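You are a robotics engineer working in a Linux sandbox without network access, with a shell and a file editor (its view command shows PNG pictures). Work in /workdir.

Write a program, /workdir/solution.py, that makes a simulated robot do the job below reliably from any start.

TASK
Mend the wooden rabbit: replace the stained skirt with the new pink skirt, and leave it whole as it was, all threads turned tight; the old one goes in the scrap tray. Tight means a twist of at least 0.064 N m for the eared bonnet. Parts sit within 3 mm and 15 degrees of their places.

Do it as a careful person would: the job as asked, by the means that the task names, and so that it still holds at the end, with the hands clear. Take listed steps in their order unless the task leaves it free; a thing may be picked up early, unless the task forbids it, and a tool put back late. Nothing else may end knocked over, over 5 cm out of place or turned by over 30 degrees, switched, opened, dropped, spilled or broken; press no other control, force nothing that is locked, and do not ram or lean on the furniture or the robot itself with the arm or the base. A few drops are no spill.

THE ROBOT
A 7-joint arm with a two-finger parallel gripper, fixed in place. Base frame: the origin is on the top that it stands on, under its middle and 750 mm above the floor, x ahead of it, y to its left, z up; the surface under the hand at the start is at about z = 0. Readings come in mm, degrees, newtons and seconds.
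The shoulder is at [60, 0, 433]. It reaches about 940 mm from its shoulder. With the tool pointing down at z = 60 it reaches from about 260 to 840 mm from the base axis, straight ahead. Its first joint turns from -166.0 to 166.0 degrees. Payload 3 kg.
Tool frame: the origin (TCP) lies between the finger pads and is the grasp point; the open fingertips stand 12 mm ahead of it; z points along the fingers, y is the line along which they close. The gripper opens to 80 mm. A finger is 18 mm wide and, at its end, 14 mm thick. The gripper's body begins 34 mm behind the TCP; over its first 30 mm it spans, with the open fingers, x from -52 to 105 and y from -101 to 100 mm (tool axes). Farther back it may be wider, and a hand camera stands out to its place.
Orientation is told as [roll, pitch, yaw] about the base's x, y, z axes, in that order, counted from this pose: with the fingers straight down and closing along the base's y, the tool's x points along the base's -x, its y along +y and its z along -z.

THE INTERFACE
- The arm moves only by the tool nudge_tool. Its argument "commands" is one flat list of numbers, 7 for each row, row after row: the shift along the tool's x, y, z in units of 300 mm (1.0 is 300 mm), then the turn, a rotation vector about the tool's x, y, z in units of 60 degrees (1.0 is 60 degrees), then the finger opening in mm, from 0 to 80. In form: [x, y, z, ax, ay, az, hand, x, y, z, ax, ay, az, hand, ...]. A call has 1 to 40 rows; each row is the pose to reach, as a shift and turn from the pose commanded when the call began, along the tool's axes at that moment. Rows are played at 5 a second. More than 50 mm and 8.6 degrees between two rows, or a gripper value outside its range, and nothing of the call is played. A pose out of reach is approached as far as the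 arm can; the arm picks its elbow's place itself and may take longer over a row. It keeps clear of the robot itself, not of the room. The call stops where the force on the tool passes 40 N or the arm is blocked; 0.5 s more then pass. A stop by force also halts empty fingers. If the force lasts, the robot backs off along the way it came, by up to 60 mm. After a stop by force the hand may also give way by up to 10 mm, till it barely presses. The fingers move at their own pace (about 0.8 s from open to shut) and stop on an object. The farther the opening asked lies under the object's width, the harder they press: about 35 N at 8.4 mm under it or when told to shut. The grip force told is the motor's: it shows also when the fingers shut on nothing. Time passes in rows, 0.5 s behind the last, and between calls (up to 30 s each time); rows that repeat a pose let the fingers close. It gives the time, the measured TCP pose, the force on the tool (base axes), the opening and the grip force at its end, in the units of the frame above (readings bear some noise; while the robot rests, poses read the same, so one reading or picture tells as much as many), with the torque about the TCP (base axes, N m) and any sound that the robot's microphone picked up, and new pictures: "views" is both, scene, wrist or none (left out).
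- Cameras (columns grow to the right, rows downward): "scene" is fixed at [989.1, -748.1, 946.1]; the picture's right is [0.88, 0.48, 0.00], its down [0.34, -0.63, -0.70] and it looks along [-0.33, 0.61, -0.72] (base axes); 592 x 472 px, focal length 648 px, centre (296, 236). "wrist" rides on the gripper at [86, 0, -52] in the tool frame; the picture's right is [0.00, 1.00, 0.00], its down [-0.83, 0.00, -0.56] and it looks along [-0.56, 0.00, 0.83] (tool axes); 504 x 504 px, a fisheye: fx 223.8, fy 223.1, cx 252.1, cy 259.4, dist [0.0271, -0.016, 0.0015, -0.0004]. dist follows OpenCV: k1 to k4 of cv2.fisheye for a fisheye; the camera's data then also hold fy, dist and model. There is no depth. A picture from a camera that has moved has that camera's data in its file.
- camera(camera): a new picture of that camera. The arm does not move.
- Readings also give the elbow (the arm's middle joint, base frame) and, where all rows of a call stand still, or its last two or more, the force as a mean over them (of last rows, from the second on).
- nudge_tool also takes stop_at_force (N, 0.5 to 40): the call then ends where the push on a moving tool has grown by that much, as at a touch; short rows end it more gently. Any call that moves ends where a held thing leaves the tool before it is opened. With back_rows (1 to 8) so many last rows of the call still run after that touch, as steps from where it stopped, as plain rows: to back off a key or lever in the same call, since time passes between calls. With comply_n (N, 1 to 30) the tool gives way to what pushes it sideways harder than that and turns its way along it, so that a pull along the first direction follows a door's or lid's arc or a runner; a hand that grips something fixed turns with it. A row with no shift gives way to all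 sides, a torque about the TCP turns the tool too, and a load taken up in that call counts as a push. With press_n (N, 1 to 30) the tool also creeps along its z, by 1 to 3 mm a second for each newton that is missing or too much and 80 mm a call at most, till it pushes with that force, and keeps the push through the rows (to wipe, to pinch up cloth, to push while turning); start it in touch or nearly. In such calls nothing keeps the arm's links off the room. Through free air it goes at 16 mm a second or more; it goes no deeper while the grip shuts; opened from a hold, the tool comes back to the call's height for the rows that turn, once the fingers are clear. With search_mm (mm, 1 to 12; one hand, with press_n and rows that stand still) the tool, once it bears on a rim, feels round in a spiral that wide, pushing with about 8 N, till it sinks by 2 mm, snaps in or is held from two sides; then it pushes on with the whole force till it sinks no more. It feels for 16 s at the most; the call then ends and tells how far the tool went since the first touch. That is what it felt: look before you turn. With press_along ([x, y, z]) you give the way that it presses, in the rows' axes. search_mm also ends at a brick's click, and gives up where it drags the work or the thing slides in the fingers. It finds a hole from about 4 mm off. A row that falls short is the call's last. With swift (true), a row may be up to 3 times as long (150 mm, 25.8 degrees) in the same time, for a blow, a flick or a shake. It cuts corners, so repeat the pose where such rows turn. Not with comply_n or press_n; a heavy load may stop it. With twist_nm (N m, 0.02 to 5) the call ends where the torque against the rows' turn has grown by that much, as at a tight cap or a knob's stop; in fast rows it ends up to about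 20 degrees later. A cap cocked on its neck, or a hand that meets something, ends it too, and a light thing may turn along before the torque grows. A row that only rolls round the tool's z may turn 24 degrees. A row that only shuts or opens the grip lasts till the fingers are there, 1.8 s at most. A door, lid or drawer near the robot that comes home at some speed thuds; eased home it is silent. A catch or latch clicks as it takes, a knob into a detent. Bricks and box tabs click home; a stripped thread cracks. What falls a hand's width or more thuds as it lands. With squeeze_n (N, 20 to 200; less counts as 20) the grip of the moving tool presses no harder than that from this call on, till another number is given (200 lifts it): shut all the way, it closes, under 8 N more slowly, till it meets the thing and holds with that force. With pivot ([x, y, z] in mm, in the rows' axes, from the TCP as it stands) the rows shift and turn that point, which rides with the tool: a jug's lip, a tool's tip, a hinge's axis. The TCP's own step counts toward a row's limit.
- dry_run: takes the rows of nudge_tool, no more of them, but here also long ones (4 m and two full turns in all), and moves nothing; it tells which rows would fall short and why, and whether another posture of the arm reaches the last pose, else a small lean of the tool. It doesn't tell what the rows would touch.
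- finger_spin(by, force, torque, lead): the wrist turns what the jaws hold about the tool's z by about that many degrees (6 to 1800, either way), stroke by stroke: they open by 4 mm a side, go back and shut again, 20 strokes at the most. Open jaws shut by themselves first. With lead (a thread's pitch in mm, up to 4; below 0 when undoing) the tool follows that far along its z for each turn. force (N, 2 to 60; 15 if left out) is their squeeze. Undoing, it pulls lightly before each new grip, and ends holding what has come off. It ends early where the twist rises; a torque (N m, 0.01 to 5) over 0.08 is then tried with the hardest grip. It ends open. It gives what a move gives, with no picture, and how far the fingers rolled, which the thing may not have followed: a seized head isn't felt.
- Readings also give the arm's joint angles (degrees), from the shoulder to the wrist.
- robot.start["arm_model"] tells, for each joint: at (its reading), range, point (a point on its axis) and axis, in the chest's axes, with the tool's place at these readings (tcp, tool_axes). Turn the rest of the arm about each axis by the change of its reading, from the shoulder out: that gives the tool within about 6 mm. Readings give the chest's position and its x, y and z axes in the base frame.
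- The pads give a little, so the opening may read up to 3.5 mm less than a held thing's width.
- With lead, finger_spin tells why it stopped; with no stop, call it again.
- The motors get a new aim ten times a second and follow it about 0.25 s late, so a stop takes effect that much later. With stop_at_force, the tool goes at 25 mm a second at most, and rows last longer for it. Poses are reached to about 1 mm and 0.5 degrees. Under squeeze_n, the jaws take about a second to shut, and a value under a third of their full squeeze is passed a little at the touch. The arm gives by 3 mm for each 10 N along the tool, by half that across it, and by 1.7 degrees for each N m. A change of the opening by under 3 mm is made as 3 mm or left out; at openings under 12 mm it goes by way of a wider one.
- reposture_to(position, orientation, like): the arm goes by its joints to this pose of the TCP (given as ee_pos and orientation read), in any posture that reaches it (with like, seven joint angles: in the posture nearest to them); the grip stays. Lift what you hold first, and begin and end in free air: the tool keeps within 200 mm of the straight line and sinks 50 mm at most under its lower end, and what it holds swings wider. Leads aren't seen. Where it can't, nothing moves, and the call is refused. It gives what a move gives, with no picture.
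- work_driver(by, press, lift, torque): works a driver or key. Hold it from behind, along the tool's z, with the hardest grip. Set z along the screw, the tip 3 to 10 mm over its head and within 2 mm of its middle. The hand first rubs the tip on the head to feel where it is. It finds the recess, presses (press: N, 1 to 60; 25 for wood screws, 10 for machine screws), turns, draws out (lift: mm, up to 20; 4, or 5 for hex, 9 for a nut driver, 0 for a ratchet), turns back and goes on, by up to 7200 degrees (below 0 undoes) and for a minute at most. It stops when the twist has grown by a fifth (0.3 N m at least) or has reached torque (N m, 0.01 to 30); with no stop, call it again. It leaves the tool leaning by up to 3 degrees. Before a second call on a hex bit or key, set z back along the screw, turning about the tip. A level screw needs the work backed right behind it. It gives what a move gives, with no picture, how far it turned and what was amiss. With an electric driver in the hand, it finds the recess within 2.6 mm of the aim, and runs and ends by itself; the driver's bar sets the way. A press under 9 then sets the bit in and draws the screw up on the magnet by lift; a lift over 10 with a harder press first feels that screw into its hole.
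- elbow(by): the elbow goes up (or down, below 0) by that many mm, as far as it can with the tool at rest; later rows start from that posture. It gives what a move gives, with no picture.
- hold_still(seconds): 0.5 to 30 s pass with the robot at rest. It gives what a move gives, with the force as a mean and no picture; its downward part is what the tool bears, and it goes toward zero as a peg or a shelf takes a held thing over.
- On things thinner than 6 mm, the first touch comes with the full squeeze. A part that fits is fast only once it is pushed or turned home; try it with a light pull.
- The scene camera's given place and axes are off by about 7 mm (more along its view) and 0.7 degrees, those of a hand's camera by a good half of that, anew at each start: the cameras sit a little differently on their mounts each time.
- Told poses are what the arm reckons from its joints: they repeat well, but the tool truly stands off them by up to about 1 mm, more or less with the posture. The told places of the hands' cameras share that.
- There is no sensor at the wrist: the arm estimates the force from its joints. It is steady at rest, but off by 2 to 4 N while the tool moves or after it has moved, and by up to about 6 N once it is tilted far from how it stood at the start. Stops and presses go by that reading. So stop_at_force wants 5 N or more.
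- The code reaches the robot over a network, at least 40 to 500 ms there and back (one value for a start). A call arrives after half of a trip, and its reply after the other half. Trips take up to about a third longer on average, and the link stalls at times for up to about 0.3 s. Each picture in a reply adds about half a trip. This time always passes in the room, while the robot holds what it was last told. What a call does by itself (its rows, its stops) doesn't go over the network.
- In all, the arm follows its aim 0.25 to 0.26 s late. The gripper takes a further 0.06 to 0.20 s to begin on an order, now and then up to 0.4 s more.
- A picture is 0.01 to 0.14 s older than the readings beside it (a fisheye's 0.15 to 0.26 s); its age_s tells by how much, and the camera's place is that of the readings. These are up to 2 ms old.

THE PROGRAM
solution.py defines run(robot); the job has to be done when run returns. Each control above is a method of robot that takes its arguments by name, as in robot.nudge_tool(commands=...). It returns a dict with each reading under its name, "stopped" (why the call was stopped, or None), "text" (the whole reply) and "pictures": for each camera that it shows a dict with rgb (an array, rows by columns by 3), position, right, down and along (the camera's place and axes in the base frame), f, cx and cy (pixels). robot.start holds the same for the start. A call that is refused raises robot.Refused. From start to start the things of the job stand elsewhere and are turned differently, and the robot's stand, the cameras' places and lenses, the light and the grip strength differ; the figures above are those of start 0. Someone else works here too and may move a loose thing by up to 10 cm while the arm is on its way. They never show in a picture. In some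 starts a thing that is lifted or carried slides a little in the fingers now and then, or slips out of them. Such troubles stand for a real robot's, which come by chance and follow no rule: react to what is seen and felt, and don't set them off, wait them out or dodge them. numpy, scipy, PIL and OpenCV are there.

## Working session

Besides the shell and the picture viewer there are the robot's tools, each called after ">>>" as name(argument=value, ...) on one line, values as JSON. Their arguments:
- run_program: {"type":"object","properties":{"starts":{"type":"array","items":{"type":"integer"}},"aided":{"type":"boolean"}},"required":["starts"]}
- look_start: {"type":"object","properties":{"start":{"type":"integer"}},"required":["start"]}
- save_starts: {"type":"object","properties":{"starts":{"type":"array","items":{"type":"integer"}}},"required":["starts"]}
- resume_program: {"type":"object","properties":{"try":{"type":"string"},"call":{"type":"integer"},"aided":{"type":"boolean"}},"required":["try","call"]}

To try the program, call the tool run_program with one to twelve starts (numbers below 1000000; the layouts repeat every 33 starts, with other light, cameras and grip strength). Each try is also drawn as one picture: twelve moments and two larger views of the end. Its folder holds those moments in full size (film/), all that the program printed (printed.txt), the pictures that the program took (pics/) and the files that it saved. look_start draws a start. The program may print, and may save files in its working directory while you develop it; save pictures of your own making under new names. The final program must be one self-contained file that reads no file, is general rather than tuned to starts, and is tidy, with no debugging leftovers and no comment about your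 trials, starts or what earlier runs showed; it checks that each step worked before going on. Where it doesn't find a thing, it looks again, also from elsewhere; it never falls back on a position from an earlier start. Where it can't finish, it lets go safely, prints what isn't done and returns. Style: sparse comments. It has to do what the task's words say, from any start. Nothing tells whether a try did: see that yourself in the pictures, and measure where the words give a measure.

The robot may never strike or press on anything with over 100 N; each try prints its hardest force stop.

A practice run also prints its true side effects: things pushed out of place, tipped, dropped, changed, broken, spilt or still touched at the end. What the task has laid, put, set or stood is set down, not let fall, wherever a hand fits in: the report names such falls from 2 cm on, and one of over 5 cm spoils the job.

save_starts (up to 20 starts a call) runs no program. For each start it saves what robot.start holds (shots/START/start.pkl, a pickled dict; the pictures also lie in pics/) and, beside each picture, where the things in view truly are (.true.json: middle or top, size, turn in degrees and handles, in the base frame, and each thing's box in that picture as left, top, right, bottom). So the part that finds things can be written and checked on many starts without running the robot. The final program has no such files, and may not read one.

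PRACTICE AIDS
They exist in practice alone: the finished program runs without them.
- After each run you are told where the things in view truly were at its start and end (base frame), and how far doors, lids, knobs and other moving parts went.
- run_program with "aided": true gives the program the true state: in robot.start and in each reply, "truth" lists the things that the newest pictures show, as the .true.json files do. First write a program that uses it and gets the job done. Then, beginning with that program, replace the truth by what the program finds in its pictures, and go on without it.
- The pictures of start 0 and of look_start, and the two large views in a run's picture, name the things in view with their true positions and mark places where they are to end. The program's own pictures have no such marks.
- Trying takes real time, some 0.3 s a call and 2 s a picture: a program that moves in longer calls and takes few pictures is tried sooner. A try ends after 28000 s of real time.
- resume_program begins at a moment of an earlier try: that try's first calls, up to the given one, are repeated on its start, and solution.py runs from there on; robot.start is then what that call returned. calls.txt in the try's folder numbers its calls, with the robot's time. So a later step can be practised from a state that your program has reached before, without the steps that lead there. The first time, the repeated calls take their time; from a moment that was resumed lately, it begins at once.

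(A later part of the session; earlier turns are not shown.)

```bash
cd /workdir; cat src/20_arm.py src/30_room.py src/40_plan.py
```

```text
# ---------------------------------------------------------------- moving the arm

class Slip(Trouble):
    """The held part has left the fingers."""


class Arm:
    """Keeps the commanded pose (p, R) apart from the measured one (tcp, tool)."""

    def __init__(self, robot):
        self.robot, self.kin = robot, Kinematics(robot.start)
        self.opening, self.mount = 80, np.zeros(6)
        self.cast = colour_cast(robot.start["pictures"]["wrist"])
        self.read(robot.start)
        self.sync()

    def read(self, reply):
        self.reply, self.width = reply, reply["width"]
        self.q, self.tcp = np.array(reply["joint angles"]), np.array(reply["ee_pos"], float)
        self.tool = Rotation.from_euler("xyz", reply["orientation"], degrees=True).as_matrix() @ DOWN
        self.force = np.array(reply.get("mean force", reply["force"]))

    def sync(self):
        self.p, self.R = self.tcp, self.tool

    def rows(self, poses):
        rows = [[*self.R.T @ (p - self.p) / 300, *rotvec(self.R.T @ R) / 60, self.opening] for p, R in poses]
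        return np.ravel(rows).tolist()

    def follow(self, poses, **options):
        """Plays the poses; tells whether a touch ended them."""
        for i in range(0, len(poses), 40):
            chunk = poses[i:i + 40]
            self.read(self.robot.nudge_tool(commands=self.rows(chunk), **options))
            stopped = self.reply["stopped"]
            if not stopped and "out of reach" not in self.reply["text"]:
                self.p, self.R = chunk[-1]
                continue
            self.sync()
            if stopped and "held thing" in stopped:
                raise Slip("the part slipped out of the fingers")
            if stopped and "stop_at_force" in options:
                return True
            raise Trouble(stopped or "a pose was out of reach")
        return False

    def line(self, p, R, step, angle, pivot=np.zeros(3)):
        """Poses up to (p, R) along which the pivot, given in the tool's axes, moves straight."""
        begin, spin = self.p + self.R @ pivot, rotvec(R @ self.R.T)
        shift = p + R @ pivot - begin
        count = int(np.ceil(max(np.linalg.norm(shift) / step, np.linalg.norm(spin) / angle, 1)))
        turns = [turn(spin * i / count) @ self.R for i in range(1, count + 1)]
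        return [(begin + shift * i / count - Q @ pivot, Q) for i, Q in enumerate(turns, 1)]

    def move(self, p, R=None, step=30, **options):
        return self.follow(self.line(p, self.R if R is None else R, step, 7), **options)

    def feel(self, p, R=None, step=5, force=6, **options):
        """A guarded move; tells whether it met something."""
        return self.move(p, R, step, stop_at_force=force, **options)

    def reach(self, p, R=None, force=7, **options):
        """A guarded move that has to get there. The force reading is noisy, so a stop counts only if it repeats."""
        for attempt in range(5):
            before = self.tcp
            if not self.feel(p, R, force=force, **options):
                return
            if attempt and np.linalg.norm(self.tcp - before) < 1.5:
                break
        raise Trouble("something is in the hand's way")

    def lower(self, p):
        """Goes down until something bears, which should be at p."""
        self.reach(p + 6 * UP)
        for _ in range(3):
            if not self.feel(p - 5 * UP, step=1.5, force=5):
                raise Trouble("the part found nothing to stand on")
            if self.tcp[2] < p[2] + 2:
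                return
        if self.tcp[2] > p[2] + 4:
            raise Trouble("the part would not go down")

    def settle(self):
        """Takes out what the arm lags behind its command."""
        p, R = self.p, self.R
        self.move(2 * p - self.tcp, R @ self.tool.T @ R)
        self.p, self.R = p, R

    def roll(self, angle, rise=0, rate=8):
        count = int(np.ceil(abs(angle) / rate))
        self.follow([(self.p + rise * i / count * UP, turn(angle * i / count * UP) @ self.R) for i in range(1, count + 1)])

    def fingers(self, opening, squeeze=200):
        self.opening = opening
        self.follow([(self.p, self.R)], squeeze_n=squeeze)

    def reposture(self, q):
        p, R = (value[0] for value in self.kin.forward(q[None])[:2])
        orientation = Rotation.from_matrix(R @ DOWN).as_euler("xyz", degrees=True)
        self.read(self.robot.reposture_to(position=p.tolist(), orientation=orientation.tolist(), like=q.tolist()))
        self.sync()
        if self.reply["stopped"]:
            raise (Slip if "held thing" in self.reply["stopped"] else Trouble)(self.reply["stopped"])

    def look(self):
        self.read(self.robot.hold_still(seconds=0.5))
        return View(self.robot.camera(camera="wrist")["pictures"]["wrist"], self.cast, self.mount, self.width)


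# ---------------------------------------------------------------- what stands about

CELL, CLUTTER = 5, 285
# The robot's own stand: a slab (middle, half sizes) on a round foot, and a mast (place, radius).
SLAB, FOOT, MAST = (np.array([-30, 45, 85]), np.array([171, 176, 16])), 125, (np.array([-170, 172]), 45)


def plain_ground(view):
    """Masks of the bare table, and of the table and the floor: large even areas, wooden or dark."""
    light = view.tone[..., 2]
    grain = cv2.GaussianBlur((light - cv2.GaussianBlur(light, (0, 0), 2)) ** 2, (0, 0), 1.2)
    wood = np.linalg.norm(cv2.blur(view.tone[..., :2], (3, 3)) - TONES[TABLE][:2], axis=-1) < 0.14
    masks = []
    for kind, least in ((wood, 300), (~wood & (light < -0.3), 4000)):
        areas, _ = ndimage.label(ndimage.binary_opening(kind & (grain < 0.03 ** 2) & (view.open > 0), iterations=2))
        large = (areas > 0) & (np.bincount(areas.ravel())[areas] > least)
        masks.append(ndimage.binary_dilation(large, iterations=2))
    return np.float32(masks[0]), np.float32(masks[0] | masks[1])


def stereo_heights(views, grid):
    """For each pixel of each view, the height at which the other views agree with it; huge if at none."""
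    size, window = (2 * len(grid),) * 2, (9, 9)
    pixels = np.dstack(np.indices(views[0].open.shape)[::-1])[1::3, 1::3]
    slopes = [rays[..., :2] / np.maximum(-rays[..., 2:], 0.05) for rays in (view.rays(pixels) for view in views)]
    levels, scores = np.arange(0, CLUTTER, 5), []
    for z in levels:
        maps = [cv2.resize(view.project(grid + z * UP), size) for view in views]
        seen = [cv2.blur(lookup(view.open, m), window) > 0.99 for view, m in zip(views, maps)]
        detail = [lookup(view.tone[..., 2], m) for view, m in zip(views, maps)]
        detail = [d - cv2.blur(d, window) for d in detail]
        detail = [d * s / np.sqrt(cv2.blur(d * d, window) + 0.02 ** 2) for d, s in zip(detail, seen)]
        scores.append([])
        for view, mine, slope in zip(views, detail, slopes):
            agree = np.sort([cv2.blur(mine * other, window) for other in detail if other is not mine], 0)[-2:].mean(0)
            places = view.origin[:2] + slope * (view.origin[2] - z) - grid[0, 0, :2]
            scores[-1].append(lookup(agree, places[..., ::-1] * 2 / CELL + 0.5))
    scores = ndimage.uniform_filter(np.array(scores), (1, 1, 3, 3))
    heights = np.where(scores.max(0) > 0.5, levels[scores.argmax(0)], 1000).astype(np.float32)
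    heights = ndimage.grey_opening(ndimage.median_filter(heights, (1, 3, 3)), (1, 5, 5))
    return [cv2.resize(h, views[0].open.shape, interpolation=cv2.INTER_NEAREST) for h in heights]


class Room:
    """A height map round the rabbit. What has not been seen counts as tall clutter."""

    def __init__(self, centre, lens):
        self.grid, self.lens = square(500, CELL) + at(centre, 0), lens
        self.bare = np.zeros(self.grid.shape[:2], bool)
        self.set_heights(np.full(self.bare.shape, CLUTTER))

    def chart(self, views, things):
        """Lowers the map wherever the views see through to something farther; the things are left out."""
        levels = np.arange(10, CLUTTER, 10)
        under = np.min([thing.footprint(self.grid) for thing in things], 0) < 14
        slab = (np.abs(self.grid - SLAB[0]) < SLAB[1] + 15)[..., :2].all(-1)
        votes, sights = np.zeros((2, len(levels), *under.shape))
        wood = under.copy()
        for view, surface in zip(views, stereo_heights(views, self.grid)):
            table, ground = plain_ground(view)
            wood |= view.sample(table, self.grid)[0] > 0.5
            for i, z in enumerate(levels):
                pixels = view.project(self.grid + z * UP)
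                seen = lookup(view.open, pixels) > 0.99
                sights[i] += seen
                votes[i] += seen * (2 * lookup(ground, pixels) + (lookup(surface, pixels, cv2.INTER_NEAREST) < z))
        heights, standing = np.zeros(under.shape), np.ones_like(under)
        for z, solid, sure in zip(levels, (votes < 1.9) & ~under & ~slab, sights >= 3):
            standing = ndimage.binary_opening(solid & ndimage.binary_dilation(standing), np.ones((2, 2)))
            standing = ndimage.binary_dilation(standing, iterations=4, mask=solid & sure)
            heights[standing] = z + 5
        self.bare = wood & (heights == 0) & ~slab
        self.set_heights(heights)

    def set_heights(self, heights):
        heights[[0, -1]] = heights[:, [0, -1]] = CLUTTER
        self.heights, self.levels = heights, np.arange(15, CLUTTER + 1, 10)
        self.spaces = np.dstack([cv2.distanceTransform(np.uint8(heights <= level - 5), cv2.DIST_L2, 5) * CELL
                                 for level in self.levels])

    def cells(self, points):
        index = np.rint((points[..., :2] - self.grid[0, 0, :2]) / CELL).astype(int)
        return tuple(np.moveaxis(np.clip(index, 0, len(self.grid) - 1), -1, 0))

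    def gaps(self, centres, radii, things):
        """How far each sphere stays from everything but the table itself."""
        over = np.maximum(centres[..., 2:].astype(np.float32) - self.levels.astype(np.float32), 0)
        gaps = [np.sqrt((self.spaces[self.cells(centres)] ** 2 + over ** 2).min(-1)),
                np.linalg.norm(np.maximum(np.abs(centres - SLAB[0]) - SLAB[1], 0), axis=-1),
                np.hypot(np.linalg.norm(centres[..., :2], axis=-1) - FOOT, np.maximum(centres[..., 2] - SLAB[0][2], 0)),
                np.linalg.norm(centres[..., :2] - MAST[0], axis=-1) - MAST[1],
                np.linalg.norm(centres - self.lens, axis=-1) - 70]
        return np.min(gaps + [thing.distance(centres) for thing in things], 0) - radii


# ---------------------------------------------------------------- choosing postures

@dataclass
class Way:
    """Poses for the hand to follow from free air, with the arm's postures along them."""
    choice: object
    cost: float
    p: np.ndarray
    R: np.ndarray
    q: np.ndarray = None


def tightness(gap):
    return 8 * np.exp(-np.maximum(gap, 0) / 10)


def between(values, count=3):
    """The values along axis 1 with further ones in between."""
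    steps = np.arange((values.shape[1] - 1) * count + 1) / count
    return np.einsum("ij,nj...->ni...", np.maximum(1 - np.abs(steps[:, None] - np.arange(values.shape[1])), 0), values)


class Planner:
    def __init__(self, arm, room):
        self.arm, self.kin, self.room = arm, arm.kin, room

    def clearance(self, q, things, opening=80, handled=()):
        """How far the arm stays from the room, the things and itself. The hand may be near `handled` things."""
        centres, radii = self.kin.spheres(q, opening)
        links, hand = slice(4, len(LINK_SPHERES)), slice(len(LINK_SPHERES), None)
        arm = self.room.gaps(centres[:, links], radii[links], [*things, *handled])
        return np.min([np.minimum(arm, centres[:, links, 2] - radii[links]).min(1) - 5,
                       self.room.gaps(centres[:, hand], radii[hand], things).min(1),
                       self.kin.self_gap(centres, radii) - 8], 0)

    def rank(self, ways, things, opening=80, handled=(), load=0, limit=50):
        """Gives the ways postures and sorts them by room and reach; drops those that can't be gone."""
        if not ways:
            return []
        costs, p, R = (np.array([getattr(way, key) for way in ways], float) for key in ("cost", "p", "R"))
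        hand = np.vstack([hand_spheres(opening), (0, 0, 0, load)])
        wrists = np.linalg.norm(p - 215 * R[..., 2] - self.kin.shoulder, axis=-1)
        strain = np.exp((wrists.max(1) - 690) / 30) + np.exp((280 - wrists.min(1)) / 50)
        picks = np.argsort(costs + strain)[:25 * limit]
        gaps = self.room.gaps(between(p[picks, :, None] + hand[:, :3] @ R[picks].swapaxes(-1, -2)), hand[:, 3], things)
        gaps = gaps.min((1, 2))
        order = np.argsort((costs + strain)[picks] + tightness(gaps) + 1e6 * (gaps <= 2))[:min(limit, (gaps > 2).sum())]
        if not len(order):
            return []
        count, mid, picks = p.shape[1], p.shape[1] // 2, picks[order]
        seeds = np.concatenate([self.kin.seeds(p[picks, mid]), np.tile(self.arm.q, (len(picks), 1, 1))], 1)
        picks, gaps = np.repeat(picks, seeds.shape[1]), np.repeat(gaps[order], seeds.shape[1])
        q = np.zeros((len(picks), count, 7))
        q[:, mid], good = self.kin.inverse(p[picks, mid], R[picks, mid], seeds.reshape(-1, 7), settle=22)
        for i in [*range(mid + 1, count), *range(mid - 1, -1, -1), None]:
            picks, gaps, q = picks[good], gaps[good], q[good]
            if not len(picks):
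                return []
            if i is not None:
                q[:, i], good = self.kin.inverse(p[picks, i], R[picks, i], q[:, i - np.sign(i - mid)])
        gaps = np.minimum(gaps, self.clearance(q.reshape(-1, 7), things, opening, handled).reshape(-1, count).min(1))
        margins = self.kin.margin(q).min(1)
        costs = (costs[picks] + tightness(gaps) + 8 * np.exp(-margins / 7) + np.abs(q[:, 0] - self.arm.q).max(1) / 200
                 + np.abs(np.diff(q[..., :6], axis=1)).max(-1, initial=0).sum(1) / 150)
        return [replace(ways[picks[i]], cost=costs[i], p=p[picks[i]], R=R[picks[i]], q=q[i])
                for i in np.argsort(costs) if gaps[i] > 2 and margins[i] > 3]

    def sweep(self, way):
        """Spheres (x, y, z, radius) that the arm fills near the table on this way."""
        centres, radii = self.kin.spheres(between(way.q[None])[0], 76)
        spheres = np.dstack([centres, np.broadcast_to(radii, centres.shape[:2])]).reshape(-1, 4)
        return spheres[spheres[:, 2] - spheres[:, 3] < 110]

    def route(self, goal, things, load=0):
        """Postures that lead clear of everything to the goal, or None. A load reaches that far round the TCP."""
        begin = self.arm.q

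        def room_at(q):
            tcp = self.kin.forward(q)[0]
            return np.min([self.clearance(q, things), self.room.gaps(tcp, load, things), tcp[:, 2] - 70], 0), tcp

        def room_on(a, b):
            gaps, tcp = room_at(np.linspace(a, b, 20, axis=-2).reshape(-1, 7))
            gaps, tcp = gaps.reshape(-1, 20), tcp.reshape(-1, 20, 3)
            sag = tcp[:, [0, -1], 2].min(1) - tcp[..., 2].min(1)
            swing = np.linalg.norm(tcp - np.linspace(tcp[:, 0], tcp[:, -1], 20, axis=1), axis=-1).max(1)
            return np.min([gaps[:, 1:-1].min(1), 65 - sag, 200 - swing], 0)

        def length(a, b):
            return np.linalg.norm(a - b, axis=-1)

        wanted = min(20, room_at(np.array([begin, goal]))[0].min() - 1)
        if room_on(begin, goal)[0] >= wanted:
            return [goal]
        spread = np.linspace(8, 45, 300)[:, None] * np.random.default_rng(0).normal(size=(3, 300, 7))
        vias = np.vstack([(begin + goal) / 2 + spread[0], begin + spread[1] / 2, goal + spread[2] / 2])
        vias = np.clip(vias, self.kin.limits[:, 0] + 8, self.kin.limits[:, 1] - 8)
        vias = vias[room_at(vias)[0] > 35]
        vias = vias[np.argsort(length(begin, vias) + length(vias, goal))[:250]]
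        if not len(vias):
            return None
        outward, inward = room_on(begin, vias) >= wanted, room_on(vias, goal) >= wanted
        if (outward & inward).any():
            return [vias[outward & inward][0], goal]
        first, second = (vias[i] for i in np.nonzero(outward[:, None] & inward))
        picks = np.argsort(length(begin, first) + 2 * length(first, second) + length(second, goal))[:250]
        picks = picks[room_on(first[picks], second[picks]) >= wanted] if len(picks) else picks
        return [first[picks[0]], second[picks[0]], goal] if len(picks) else None
```

```bash
cd /workdir; cat src/50_ways.py src/60_bench.py src/70_look.py
```

```text
# ---------------------------------------------------------------- grips and ways

ROD, ABOVE, HOVER = 171, 217, 150
SEATS = {"stained skirt": 22, "pink skirt": 22, "bodice": 72, "collar": 110, "head": 120, "bonnet": 161}
WIDTHS = {"stained skirt": 54.7, "pink skirt": 54.7, "bodice": 49.5, "collar": 43, "head": 44, "bonnet": 6}
OPENINGS = {"stained skirt": 76, "pink skirt": 76, "bodice": 72, "collar": 66, "head": 70, "bonnet": 50}
ORDER = ("pink skirt", "bodice", "collar", "head", "bonnet")
ANY_SIDE = range(0, 360, 15)


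@dataclass(eq=False)
class Grip:
    """The tool's place and axes in a part's own axes."""
    p: np.ndarray
    R: np.ndarray
    cost: float = 0

    def tool(self, foot, facing):
        spin = turn(facing * UP)
        return foot + spin @ self.p, spin @ self.R


def grips(sides, heights, square_on=0):
    """Grips from headings (counted from the part's front), with the TCP's height for each dip."""
    return [Grip(height * UP, aim(side, dip), square_on * (wrap(side, 180) / 20) ** 2)
            for side in sides for dip, height in heights.items()]


GRIPS = {"stained skirt": grips(ANY_SIDE, {20: 21}), "pink skirt": grips(ANY_SIDE, {33: 21}),
         "bodice": grips(np.add.outer((0, 180), (-20, -10, 0, 10, 20)).ravel(), {40: 28}, 2),
         "collar": grips(ANY_SIDE, {45: 15.5}),
         "head": grips(np.add.outer((0, 180), (-30, -15, 0, 15, 30)).ravel(), dict.fromkeys((45, 60, 75, 90), 21.5), 0.7),
         "bonnet": grips((90, 270), {90: 39})}
STEEP_GRIPS = grips(ANY_SIDE, {45: 22, 60: 22, 75: 22, 90: 20})
TRAY_GRIPS = [Grip(10 * ray(side) + 35 * UP, aim(side, dip)) for side in ANY_SIDE for dip in (45, 55)]


def ahead(R):
    return np.cross(UP, R[:, 1])


def make_way(choice, cost, poses):
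    return Way(choice, cost, *(np.array(column) for column in zip(*poses)))


def table_way(grip, foot, facing, cost=0, slide=0):
    """Straight down to a part's place; with `slide`, down behind it and then level."""
    p, R = grip.tool(foot, facing)
    back = p - slide * ahead(R)
    poses = [(at(back, HOVER), R), (back + (4 if slide else 55) * UP, R), (p, R)]
    return make_way((grip, foot, facing), cost + grip.cost + bool(slide), poses)


def rod_way(name, grip, stand, facing, window=0, cost=0):
    """From a lookout behind the rod, over it, and down to the part's seat.

    For the bonnet the hand goes on to roll a quarter turn to either side of the angle `window`."""
    p, R = grip.tool(at(stand.p, SEATS[name]), facing)
    top = at(p, ABOVE)
    poses = [(top - (70 if R[2, 2] > -0.9 else 60) * ahead(R), R), (top, R)]
    if name == "bonnet":
        poses += [(p, turn(angle * UP) @ R) for angle in (0, window, window - 90, window, window + 90)]
    elif name == "pink skirt":
        # Steeply held, the camera would meet the rod: the hand swivels flat about the pads on the way down.
        flat = turn(R[:, 1] * (np.degrees(np.arcsin(-R[2, 2])) - 20))
        pads = at(p, 12.5 + SEATS[name])
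        low = pads + flat @ (p - pads)
        poses += [(at(p, 135), R), (at(low, 95), flat @ R), (low, flat @ R)]
    else:
        poses += [((top + p) / 2, R), (p, R)]
    return make_way((grip, facing, window), cost + grip.cost, poses)


# ---------------------------------------------------------------- where things are, and where they can go

UPRIGHT = np.array([8, 8, 0.5, 0, 0, 10])


class Bench:
    """The rabbit as it stands (`stack`), the things on the table (`loose`) and the part in the hand."""

    def __init__(self, arm, room):
        self.arm, self.room, self.planner = arm, room, Planner(arm, room)
        self.stack, self.loose, self.held, self.grip = [], [], None, None

    @property
    def stand(self):
        return self.stack[0]

    @property
    def things(self):
        return self.stack + self.loose

    def named(self, name):
        return next(thing for thing in [*self.things, self.held] if thing and thing.name == name)

    def rod_ways(self, part, grips=None, spins=(0,)):
        """Ways to the part's seat. Turning it from the way it should face costs little for a round part."""
        facing = part.facing if part in self.stack else self.stand.facing
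        windows = (-60, 0, 60) if part.name == "bonnet" else (0,)
        ways = [rod_way(part.name, grip, self.stand, facing + spin, window, 6 * (spin and part.name == "collar"))
                for grip in grips or GRIPS[part.name] for spin in spins for window in windows]
        others = [thing for thing in self.loose if thing is not part]
        return self.planner.rank(ways, others, OPENINGS[part.name], self.stack)

    def table_ways(self, part, grips, bare=False):
        """Ways to a part on the table; with `bare`, as if the stand were empty."""
        ways = [table_way(grip, part.p, part.facing, slide=slide) for grip in grips for slide in (0, 45)]
        others = [thing for thing in self.loose + (self.stack[:1] if bare else self.stack) if thing is not part]
        return self.planner.rank(ways, others, OPENINGS[part.name], load=part.radius - 4)

    def tray_ways(self):
        tray = self.named("tray")
        ways = [table_way(grip, tray.p, tray.facing) for grip in TRAY_GRIPS]
        return self.planner.rank(ways, [t for t in self.things if t.name != "stained skirt"], 64)

    def parking_ways(self, part, grip, reserved, booked=()):
        """Ways to bare places where the part is out of the reserved ways and clear of the booked places."""
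        room = self.room
        others = [thing for thing in self.things if thing is not part]
        space = (cv2.distanceTransform(np.uint8(room.bare), cv2.DIST_L2, 5) * CELL)[::3, ::3] - part.radius
        places = room.grid[::3, ::3][space > 12]
        beside = np.min([thing.footprint(places) for thing in [*others, *booked]], 0) - part.radius
        spheres = np.vstack([self.planner.sweep(way) for way in reserved] + [[(0, 0, 999, 0)]])
        level = np.maximum(np.linalg.norm(places[:, None, :2] - spheres[:, :2], axis=-1) - part.radius, 0)
        gap = (np.hypot(level, np.maximum(spheres[:, 2] - part.height, 0)) - spheres[:, 3]).min(1)
        costs = (tightness(gap) + tightness(beside) / 2 + 2 * np.exp(-space[space > 12] / 25)
                 + np.linalg.norm(places - self.stand.p, axis=1) / 200)
        picks = np.argsort(costs + 1e6 * ((gap < 4) | (beside < 8)))[:min(200, ((gap >= 4) & (beside >= 8)).sum())]
        ways = [table_way(grip, places[i], facing, costs[i]) for i in picks for facing in range(i % 2 * 15, 360, 30)]
        return self.planner.rank(ways, others, OPENINGS[part.name], load=part.radius, limit=80)

    def reserve(self, current):
        """The ways that later steps need, and places booked for the parts that come off after the current one."""
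        pink = self.named("pink skirt")
        rods = {part: self.rod_ways(part)[:1] for part in dict.fromkeys([*self.stack[1:], current, pink])}
        ways, booked = [way for best in rods.values() for way in best], []
        if self.stack[1:] and self.stack[1].name == "stained skirt":
            ways += self.tray_ways()[:1]
            if pink is not current:
                ways += self.table_ways(pink, GRIPS[pink.name], bare=True)[:1] or self.table_ways(pink, STEEP_GRIPS, bare=True)[:1]
            for part in self.stack[2:]:
                for rod in rods[part]:
                    for way in self.parking_ways(part, rod.choice[0], ways, booked)[:1]:
                        ways.append(way)
                        booked.append(Thing(part.name, way.choice[1]))
        return ways, booked


# ---------------------------------------------------------------- keeping track of things

HIGH, LOW = 633, 440
VANTAGES = ((110, LOW), (240, LOW), (120, HIGH), (300, HIGH))
GAZES = ((0, 90), (0, 105), (180, 55), (180, 40), (90, 60), (270, 60))
IN_HAND = np.array([3, 0.5, 3, 0.7, 4, 5])


class Moved(Trouble):
    """A thing is not where the plan had it."""


class Scout(Bench):
    def __init__(self, robot):
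        self.robot, arm = robot, Arm(robot)
        super().__init__(arm, Room(np.zeros(3), np.array(robot.start["pictures"]["scene"]["position"])))
        self.first = View(robot.start["pictures"]["wrist"], arm.cast), arm.tcp, arm.tool

    def go(self, ways):
        """Takes the hand to the beginning of the first of the ways that it can get to."""
        for way in ways[:15]:
            route = self.planner.route(way.q[0], self.things, 45 * bool(self.held))
            try:
                for q in route or ():
                    self.arm.reposture(q)
            except self.robot.Refused:
                continue
            if route:
                return way
        raise Trouble("the arm finds no clear way")

    def tour(self, centre, heights, spread=330):
        """Views from the given heights that show as much as can be of the place round the centre."""
        arm, (first, p, R) = self.arm, self.first
        vantages = [(reach, height) for reach, height in VANTAGES if height in heights]
        ways = []
        for side, (reach, height), (spin, dip) in product(range(0, 360, 30), vantages, GAZES):
            tool, lens = aim(side + spin, dip), at(centre, height - reach / 9) + reach * ray(side)
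            ways.append(make_way((lens, height), 0, [(lens - tool @ CAMERA, tool)]))
        ways = self.planner.rank(ways, self.things, limit=300)
        probes = (square(420, 60).reshape(-1, 1, 3) + np.outer((40, 150, 260), UP)).reshape(-1, 3) * spread / 330
        need = np.exp(-(np.linalg.norm(probes[:, :2] + 0.3 * spread * unit(centre[:2]), axis=1) / spread) ** 2)
        probes += at(centre, 0)
        sights = [first.sample(first.open, (probes[None] - way.p[0]) @ way.R[0] @ R.T + p)[1][0]
                  * unit(way.choice[0] - probes)[:, 2] ** 2 for way in ways]
        taken, views = [], []

        def worth(way, sight):
            novelty = min((np.linalg.norm(way.choice[0] - old.choice[0]) / 200
                           + np.linalg.norm(rotvec(way.R[0] @ old.R[0].T)) / 90 for old in taken), default=0)
            travel = np.abs(way.q[0] - arm.q).max() / 150 + np.linalg.norm(way.q[0] - arm.q) / 400
            return 6 * sight @ need / need.sum() + novelty - travel - 6 * np.exp(-arm.kin.margin(way.q[0]) / 7)

        for height in heights:
            order = np.argsort([9 * (way.choice[1] != height) - worth(way, sight) for way, sight in zip(ways, sights)])
            taken.append(self.go([ways[i] for i in order]))
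            need *= 1 - 0.6 * next(sight for way, sight in zip(ways, sights) if way is taken[-1])
            views.append(self.look())
        return views

    def survey(self):
        """Finds the rabbit, the pink skirt and the tray, corrects the hand camera's mount and maps the rest."""
        rabbit = [Thing("stand", np.zeros(3))] + [Thing(name, SEATS[name] * UP) for name in ("stained skirt", *ORDER[1:])]
        pink, tray = Thing("pink skirt", np.zeros(3)), Thing("tray", np.zeros(3))
        scene, views, mount = self.robot.start["pictures"]["scene"], [self.first[0]], self.arm.mount
        for attempt in range(3):
            search([View(scene, colour_cast(scene))], rabbit, np.zeros(3), 950)
            self.room = self.planner.room = Room(rabbit[0].p, self.room.lens)
            views += self.tour(rabbit[0].p, (HIGH,) * 4 + (LOW,) * 3)
            reach = 450 + 200 * attempt
            if search(views, rabbit, rabbit[0].p, reach - 300) > 0.24 and search(views, [pink], rabbit[0].p, reach, rabbit) > 0.24:
                fit(views, [rabbit, [pink]], UPRIGHT, mount=mount, windows=(8, 5, 4, 3))
                if search(views, [tray], rabbit[0].p, reach, [*rabbit, pink]) > 0.4:
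                    if fit(views, [rabbit, [pink], [tray]], UPRIGHT, mount=mount, windows=(4, 3, 2)).min() > 0.5:
                        self.stack, self.loose = rabbit, [pink, tray]
                        self.room.chart(views, [rabbit[0], pink, tray])
                        return
            scene, views, mount[:] = self.robot.camera(camera="scene")["pictures"]["scene"], [], 0
        raise Trouble("the rabbit, the pink skirt and the tray were not all found")

    def look(self):
        view = self.arm.look()
        if self.held:
            self.held.R = self.arm.tool @ self.grip.R.T
            self.held.p = self.arm.tcp - self.held.R @ self.grip.p
        return view

    def spot(self, group, views, reach=130):
        """Updates the group's place from the views; tells whether they show it."""
        others = [thing for thing in [*self.things, self.held] if thing and thing not in group]
        best, found, level = 0, None, group[0].p[2] * (group[0].p[2] > 3)
        for wide in (False, True):
            trial = [thing.copy() for thing in group]
            for thing in trial:
                thing.shift((level - group[0].p[2]) * UP)
            if wide:
                search(views, trial, trial[0].p, reach, others)
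            share = fit(views, [trial], UPRIGHT, others, windows=(10, 6, 3, 2))[0]
            if share > max(best, 0.5) and resemblance(views, trial, others)[0] > 0.15:
                best, found = share, trial
            if best > 0.78:
                break
        for thing, new in zip(group, found or ()):
            thing.p, thing.R = new.p, new.R
        return bool(found)

    def locate(self, group, view=None, slack=12):
        """Measures the group's place from here; the plan is given up if it has moved or doesn't show."""
        before = group[0].copy()
        if not self.spot(group, [view or self.look()]):
            self.lost = group
            raise Trouble(f"the {before.name} is not in sight")
        if np.linalg.norm(group[0].p - before.p) > slack or abs(wrap(group[0].facing - before.facing)) > 15:
            raise Moved(f"the {before.name} has moved")

    def hold(self, part):
        self.held = part
        self.grip = Grip((self.arm.tcp - part.p) @ part.R, part.R.T @ self.arm.tool)

    def check_grip(self, view):
        """Measures how the part sits in the fingers."""
        part, tool = self.held.copy(), self.arm.tool
        level = np.stack([ahead(tool), tool[:, 1], UP], 1)
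        if fit([view], [[part]], IN_HAND, self.things, windows=(12, 8, 4, 3), frame=level)[0] > 0.4:
            self.held.p, self.held.R = part.p, part.R
            self.hold(self.held)
```

```bash
cd /workdir; cat src/80_job.py; cat dev/tail.py dev/mk.sh dev/around.sh dev/lib.py dev/dv.py dev/p1.py
```

```text
# ---------------------------------------------------------------- the job

PITCH, THREAD, PULL = 1.0, 1080, 1.5
FEELERS = [np.zeros(3), *(1.6 * ray(np.arange(0, 360, 60))), *(3.1 * ray(np.arange(15, 360, 30)))]


class Job(Scout):
    scrapped = False
    lost = None

    def work(self):
        self.survey()
        for _ in range(12):
            try:
                while self.step():
                    pass
                return
            except Trouble as trouble:
                print(f"{trouble}; trying again")
                self.recover()
        raise Trouble("too much went wrong")

    def step(self):
        """Does what comes next; tells whether there was anything to do."""
        stripping = self.named("stained skirt") in self.stack
        if self.held and self.held.name == "stained skirt":
            self.scrap()
        elif self.held and not stripping and self.scrapped and self.held.name == ORDER[len(self.stack) - 1]:
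            self.put_on()
        elif self.held:
            self.park()
        elif stripping:
            self.take_off(self.stack[-1])
        elif not self.scrapped:
            self.fetch(self.named("stained skirt"))
        elif len(self.stack) <= len(ORDER):
            self.fetch(self.named(ORDER[len(self.stack) - 1]))
        else:
            return False
        return True

    def recover(self):
        arm = self.arm
        if self.held and arm.width < WIDTHS[self.held.name] - 5:
            part, self.held = self.held, None
            arm.fingers(76)
        else:
            part = None
        arm.feel(at(arm.p, max(arm.p[2], ABOVE)), force=12)
        if part:
            views = self.tour(arm.tcp, (LOW, LOW, LOW), 200)
            seated = Thing(part.name, at(self.stand.p, SEATS[part.name]), part.facing)
            if abs(self.stack[-1].p[2] + self.stack[-1].height * (len(self.stack) > 1) - seated.p[2]) < 25 and self.spot([seated], views, 20) and np.linalg.norm((seated.p - self.stand.p)[:2]) < 4:
                self.stack.append(seated)
                return
            part.p, part.R = at(part.p, 0), np.eye(3)
            self.loose.append(part)
            if not self.spot([part], views, 300):
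                raise Trouble("dropped part not upright")

    def pinch(self, name):
        self.arm.fingers(0)
        if abs(self.arm.width - WIDTHS[name]) > 4:
            self.arm.fingers(OPENINGS[name])
            raise Trouble(f"the fingers missed the {name}")

    def grasp(self, part):
        self.pinch(part.name)
        across = self.arm.tool[:, 1]
        part.shift(at(across, 0) * (across @ (self.arm.tcp - part.middle)))
        (self.stack if part in self.stack else self.loose).remove(part)
        self.hold(part)

    def release(self, onto, foot, facing, opening=None):
        part, self.held = self.held, None
        self.arm.fingers(opening or OPENINGS[part.name])
        part.p, part.R = np.array(foot, float), turn(facing * UP)
        onto.append(part)

    def screw(self, angle, roll, window):
        """Turns the bonnet in strokes; the hand's roll, which is told back, stays within a quarter turn of `window`."""
        arm, sense = self.arm, np.sign(angle)
        pull = PULL * (angle > 0)
        while True:
            stroke = sense * min(abs(angle), 90 + sense * (window - roll))
            arm.roll(stroke, PITCH * stroke / 360 + pull)
            angle, roll = angle - stroke, roll + stroke
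            if not angle:
                return roll
            arm.fingers(OPENINGS["bonnet"])
            arm.roll(-180 * sense, -pull, rate=20)
            roll -= 180 * sense
            self.pinch("bonnet")

    def take_off(self, part):
        arm = self.arm
        grip, _, window = self.go(self.rod_ways(part)).choice
        arm.fingers(OPENINGS[part.name])
        self.locate(self.stack)
        way = rod_way(part.name, grip, self.stand, part.facing)
        arm.move(way.p[0], way.R[0])
        arm.reach(way.p[1])
        if part.name == "bonnet":
            arm.reach(way.p[2])
            arm.settle()
            self.pinch(part.name)
            self.screw(THREAD + 20, 0, window)
            part.shift(arm.tcp - way.p[2], arm.tool @ way.R[2].T, part.p)
        else:
            arm.reach(way.p[-1])
        self.grasp(part)
        arm.reach(at(arm.p, ABOVE), force=6)
        arm.move(way.p[0], way.R[0])

    def park(self):
        arm, part = self.arm, self.held
        self.check_grip(self.look())
        _, foot, facing = self.go(self.parking_ways(part, self.grip, *self.reserve(part))).choice
        self.check_grip(self.look())
        p, R = self.grip.tool(foot, facing)
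        arm.move(at(p, HOVER), R)
        arm.lower(p)
        self.release(self.loose, foot, facing)
        arm.reach(at(p, 90))
        arm.move(at(p, HOVER))
        self.locate([part])

    def scrap(self):
        arm, part, tray = self.arm, self.held, self.named("tray")
        grip = self.go(self.tray_ways()).choice[0]
        self.locate([tray])
        p, R = grip.tool(tray.p, tray.facing)
        arm.move(at(p, HOVER), R)
        arm.reach(p + 10 * UP)
        arm.feel(p - 6 * UP, step=1.5, force=5)
        self.release(self.loose, tray.p + 4 * UP, 0, 63)
        arm.reach(at(p, 90))
        arm.move(at(p, HOVER))
        self.scrapped = True
        self.locate([part], slack=40)

    def fetch(self, part):
        arm = self.arm
        costs = {}
        for way in self.rod_ways(part):
            costs.setdefault(way.choice[0], way.cost)
        grips = GRIPS[part.name] if "skirt" in part.name else [replace(grip, cost=cost) for grip, cost in costs.items()]
        way = self.go(self.table_ways(part, grips))
        grip, _, _ = way.choice
        slide = np.linalg.norm(way.p[1, :2] - way.p[2, :2])
        arm.fingers(OPENINGS[part.name])
        self.locate([part])
        way = table_way(grip, part.p, part.facing, slide=slide)
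        arm.move(way.p[0], way.R[0])
        arm.reach(way.p[1])
        self.locate([part])
        p, R = grip.tool(part.p, part.facing)
        arm.reach(arm.p + at(p - way.p[2], 0), R)
        arm.reach(p + 3 * UP)
        if arm.feel(p, step=1.5, force=5):
            arm.move(arm.p + 0.7 * UP)
        self.grasp(part)
        arm.reach(at(way.p[1], 70) + at(p - way.p[2], 0))
        arm.move(at(arm.p, HOVER))

    def thread(self, p):
        """Feels the held part's hole onto the rod; at p the part would stand on the rod's tip."""
        arm = self.arm
        arm.move(at(p, ABOVE))
        arm.settle()
        for offset in FEELERS:
            arm.move(p + offset + 4 * UP)
            arm.feel(p + offset - 10 * UP, step=1.5, force=5)
            if arm.tcp[2] < p[2] - 4:
                return offset
            arm.move(at(arm.p, p[2] + 4))
        raise Trouble(f"the {self.held.name} would not go onto the rod")

    def put_on(self):
        arm, part = self.arm, self.held
        self.check_grip(self.look())
        spins = ANY_SIDE if part.name in ("pink skirt", "collar") else (0,)
        _, facing, window = self.go(self.rod_ways(part, [self.grip], spins)).choice
        view, facing = self.look(), facing - self.stand.facing
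        self.check_grip(view)
        self.locate(self.stack, view)
        facing += self.stand.facing
        way = rod_way(part.name, self.grip, self.stand, facing)
        arm.move(way.p[0], way.R[0])
        offset = self.thread(self.grip.tool(at(self.stand.p, ROD), facing)[0])
        if part.name == "bonnet":
            self.screw(-THREAD - 8, 0, window)
            facing -= 8
            for thing in self.stack:
                thing.shift(0, turn(-8 * UP), thing.p)
        else:
            for p, R in zip(way.p[2:-1], way.R[2:-1]):
                arm.reach(p + offset, R, force=9, squeeze_n=20 if part.name == "pink skirt" else 200)
            arm.lower(way.p[-1] + offset)
        self.release(self.stack, at(self.stand.p, SEATS[part.name]), facing)
        arm.reach(at(arm.p, ABOVE))
        arm.move(arm.p - 60 * ahead(arm.R))
        self.locate(self.stack)


def run(robot):
    job = Job(robot)
    try:
        job.work()
    except Trouble as trouble:
        print(f"Not done: {trouble}.")


# ======== DEV ========
import pickle as _pk, sys as _sys, time as _time, traceback as _tb
np.set_printoptions(precision=1,suppress=True,linewidth=200)
_N={'rabbit stand':'stand','pink skirt':'pink skirt','stained skirt':'stained skirt','blue bodice':'bodice','ruff collar':'collar','wooden rabbit head':'head','eared bonnet':'bonnet'}
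_LOG=open('log.txt','w'); _SHOTS=[]; _S={'truth':{}, 'job':None,'t':0}
def _log(*a): print('%5.0f'%_S['t'],*a,file=_LOG,flush=True)
def _note(reply):
    _S['t']=reply.get('time',_S['t'])
    if reply.get('pictures'):
        _S['truth']={}
        for t in reply.get('truth') or []:
            n=_N.get(t['name'])
            if n:
                f=t['yaw']-90; off={'bodice':4.0,'head':3.7}.get(n,0)
                _S['truth'][n]=(at(np.array(t['centre'])-off*ray(f),t['foot_top_z'][0]),f,t['tilt'])
def _err(th):
    t=_S['truth'].get(th.name)
    if not t: return '%s at %s f%.0f'%(th.name,th.p,th.facing)
    return '%s at %s err %s df %.0f tilt %.0f/%.0f'%(th.name,th.p,at(th.middle,th.p[2])-t[0],wrap(th.facing-t[1]),np.degrees(np.arccos(min(th.R[2,2],1))),t[2])
class _Robot:
    def __init__(s,r): s.r=r; s.start=r.start; s.Refused=r.Refused; s.n=0
    def __getattr__(s,k):
        def f(**kw):
            try: r=getattr(s.r,k)(**kw)
            except s.r.Refused as e: s.n+=1; _log('    #%d REFUSED'%s.n,k,str(e)[:200]); raise
            s.n+=1; _note(r)
            extra=[l for l in r['text'].split('\n') if any(w in l for w in ('sound','out of reach','heard'))]
            if k in('nudge_tool','reposture_to'):
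                _log('    #%d'%s.n,k[:5],len(kw.get('commands',[]))//7,{a:b for a,b in kw.items() if a in('stop_at_force',)} or '',r['ee_pos'],'F',r['force'],'Tz',r['ft_torque'][2],'w',r['width'],np.round(r['joint angles']).astype(int),(r['stopped'] or '')[:90],*extra)
            if k=='camera':
                j=_S['job']; _SHOTS.append(dict(n=s.n,p=j.arm.tcp,R=j.arm.tool,q=j.arm.q,width=j.arm.width,pictures=r['pictures'],truth=r.get('truth'),mount=j.arm.mount.copy(),cast=j.arm.cast,stack=[t.copy() for t in j.stack],loose=[t.copy() for t in j.loose],held=j.held and j.held.copy(),grip=j.grip))
                _log('    #%d picture %d'%(s.n,len(_SHOTS)-1))
            return r
        return f
_fit=fit
def fit(views,groups,play,*a,**k):
    before=[g[0].copy() for g in groups]; r=_fit(views,groups,play,*a,**k)
    for g,b,x in zip(groups,before,r): _log('  fit %.2f like %.2f moved %s'%(x,resemblance(views,g,a[0] if a else k.get('others',()))[0],g[0].p-b.p),_err(g[0]))
    return r
_search=search
def search(views,group,*a,**k):
    r=_search(views,group,*a,**k); _log('  search %.2f'%r,_err(group[0])); return r
def _wrap(cls,name):
    f=getattr(cls,name)
    def g(self,*a,**k):
        _log(name.upper(),*[x.name for x in a if isinstance(x,Thing)],'held' if self.held else '',self.held.name if self.held else '','cpu %.0f'%_time.process_time())
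        try: return f(self,*a,**k)
        except Trouble as e: _log('TROUBLE in',name,repr(e)); raise
    setattr(cls,name,g)
for _n in ('survey','take_off','park','scrap','fetch','put_on','recover','thread','relocate','tighten','inspect','give_up'):
    if hasattr(Job,_n): _wrap(Job,_n)
_go=Scout.go
def _go2(self,ways):
    if not ways: _log('  no ways')
    w=_go(self,ways); _log('  went way %d of %d cost %.1f heading %.0f dip %.0f dq %s'%([x is w for x in ways].index(True),len(ways),w.cost,bearing(ahead(w.R[0])),np.degrees(np.arcsin(np.clip(-w.R[0][2,2],-1,1))),np.round(self.arm.q-w.q[0]).astype(int))); return w
Scout.go=_go2
_init=Job.__init__
def _init2(self,robot): _S['job']=self; _init(self,robot)
Job.__init__=_init2
_run=run
def run(robot):
    _note(robot.start)
    try: _run(_Robot(robot))
    finally:
        j=_S['job']; _pk.dump(dict(shots=[{k:([(t.name,t.p,t.R) for t in v] if k in('stack','loose') else (v and (v.name,v.p,v.R)) if k=='held' else (v and (v.p,v.R)) if k=='grip' else v) for k,v in s.items()} for s in _SHOTS],room=(j.room.grid,j.room.heights,j.room.bare),start=robot.start),open('shots.pkl','wb'))
        _log('END cpu %.0f'%_time.process_time())
#!/bin/bash
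cd /workdir; if [ "$1" = final ]; then cat src/*.py > solution.py; else cat src/*.py dev/tail.py > solution.py; fi; python -m py_compile solution.py; rm -rf __pycache__
#!/bin/bash
# around.sh run pattern before after
grep -n -m${5:-1} -B${3:-10} -A${4:-10} "$2" /workdir/runs/$1/log.txt | cut -d: -f2- | sed 's/^[0-9]*-//; s/the force on the tool changed.*//; s/; the commanded.*//; s/{.stop_at_force.: \([0-9]*\)}/f\1/' | cut -c1-190
import glob,pickle,json,time,sys
_src=''.join(open(f).read() for f in sorted(glob.glob('/workdir/src/*.py')))
open('/workdir/dev/sol.py','w').write(_src)
sys.path.insert(0,'/workdir/dev')
from sol import *
import sol
def start(s): return pickle.load(open(f'/workdir/shots/{s}/start.pkl','rb'))
def true0(s):
    T={}
    for c in ['scene','wrist']:
        for t in json.load(open(f'/workdir/shots/{s}/pics/000_{c}.true.json'))['things']: T.setdefault(t['name'],t)
    return T
import sys; sys.path.insert(0,'/workdir/dev')
from lib import *
from vz import load,out,tile
np.set_printoptions(precision=2,suppress=True,linewidth=170)
NAMES={'rabbit stand':'stand','pink skirt':'pink skirt','stained skirt':'stained skirt','blue bodice':'bodice','ruff collar':'collar','wooden rabbit head':'head','eared bonnet':'bonnet'}
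def tthings(truth):
    T={}
    for t in truth:
        n=NAMES.get(t['name'])
        if n:
            f=t['yaw']-90; off={'bodice':4.0,'head':3.7}.get(n,0)
            T[n]=Thing(n,at(np.array(t['centre'])-off*ray(f),t['foot_top_z'][0]),f); T[n].tilt=t['tilt']
    return T
def rabbit(p,f):
    return [Thing(n,at(p,z),f) for n,z in [('stand',0),('stained skirt',22),('bodice',72),('collar',110),('head',120),('bonnet',161)]]
def overlay(view,things,others=(),px=500,pad=8,edges=False):
    sk=Sketch(view,things,others,size=260); pl,n,o=sk.outline()
    c=view.project(np.vstack([t.cage() for t in things])); lo=c.min(0)-pad; hi=c.max(0)+pad
    lo=np.maximum(lo,0);hi=np.minimum(hi,view.rgb.shape[1::-1]); hi=np.maximum(hi,lo+5)
    k=px/(hi-lo).max()
    im=cv2.warpAffine(np.ascontiguousarray(view.picture['rgb'][:,:,::-1]),np.array([[k,0,-k*lo[0]],[0,k,-k*lo[1]]]),tuple(((hi-lo)*k).astype(int)),flags=cv2.INTER_CUBIC)
    for u in (view.project(pl)-lo)*k:
        x,y=np.round(u).astype(int)
        if 0<=x<im.shape[1] and 0<=y<im.shape[0]: im[y,x]=(0,255,255) if (x+y)%4<2 else (0,0,255)
    return im
def mview(s,mount=np.zeros(6),cast=None): return View(s['pictures']['wrist'],colour_cast(s['pictures']['wrist']) if cast is None else cast,mount,s['width'])
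from c11 import *
import os
class FakeRobot:
    def __init__(s,st): s.start=st
def room_of(s):
    f=f'/workdir/dev/room{s}.pkl'
    if not os.path.exists(f):
        S,V,rb,pk,tr=setup(s); room=Room(rb[0].p,np.array(S[0]['pictures']['scene']['position'])); room.chart(V,[rb[0],pk,tr])
        pickle.dump((room.grid,room.heights,room.bare,tr.p,tr.facing),open(f,'wb'))
    return pickle.load(open(f,'rb'))
def bench_of(s):
    st=start(s); T=true0(s); tt=trayT(s)
    rb=rabbit(T['rabbit stand']['centre'],T['rabbit stand']['yaw']-90); pk=Thing('pink skirt',at(T['pink skirt']['centre'],0)); tr=Thing('tray',at(tt['top'],0),tt['yaw'])
    room=Room(rb[0].p,np.array(st['pictures']['scene']['position']))
    src=s if s in RUNS else (30 if s in (7,13,16,18) else 0)
    g,h,b,tp,tf=room_of(src)
    if src==s: tp,tf=tr.p,tr.facing
    else: tf=trayT(src)['yaw']
    X=(room.grid-tr.p)@turn((tr.facing-tf)*UP)+tp
    m=np.float32((X[...,:2]-g[0,0,:2])/5)[...,::-1].copy()
    H=cv2.remap(np.float32(h),m,None,cv2.INTER_NEAREST,borderValue=285); B=cv2.remap(np.uint8(b),m,None,cv2.INTER_NEAREST)>0
    slab=(np.abs(room.grid-SLAB[0])<SLAB[1]+15)[...,:2].all(-1); H[slab]=0
    room.bare=B&~slab; room.set_heights(H)
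    b=Bench(Arm(FakeRobot(st)),room); b.stack=rb; b.loose=[pk,tr]
    return b
def d(ws): 
    if not ws: return '   ----    '
    w=ws[0]; R=w.R[-1] if len(w.R)==3 else w.R[0]
    return '%4.1f(%4.0f,%2.0f)'%(w.cost,bearing(ahead(R)),np.degrees(np.arcsin(np.clip(-R[2,2],-1,1))))
if __name__=='__main__':
  for s in (map(int,sys.argv[1:]) if sys.argv[1:] else range(33)):
    b=bench_of(s); t=time.time(); pk=b.named('pink skirt')
    line='%2d '%s+' '.join(n[:4]+d(b.rod_ways(b.named(n))) for n in ('bonnet','head','collar','bodice','stained skirt','pink skirt'))
    line+=' tray'+d(b.tray_ways())+' pick'+d(b.table_ways(pk,GRIPS[pk.name],True))+' steep'+d(b.table_ways(pk,STEEP_GRIPS,True))
    print(line,'%.1fs'%(time.time()-t),flush=True)
```

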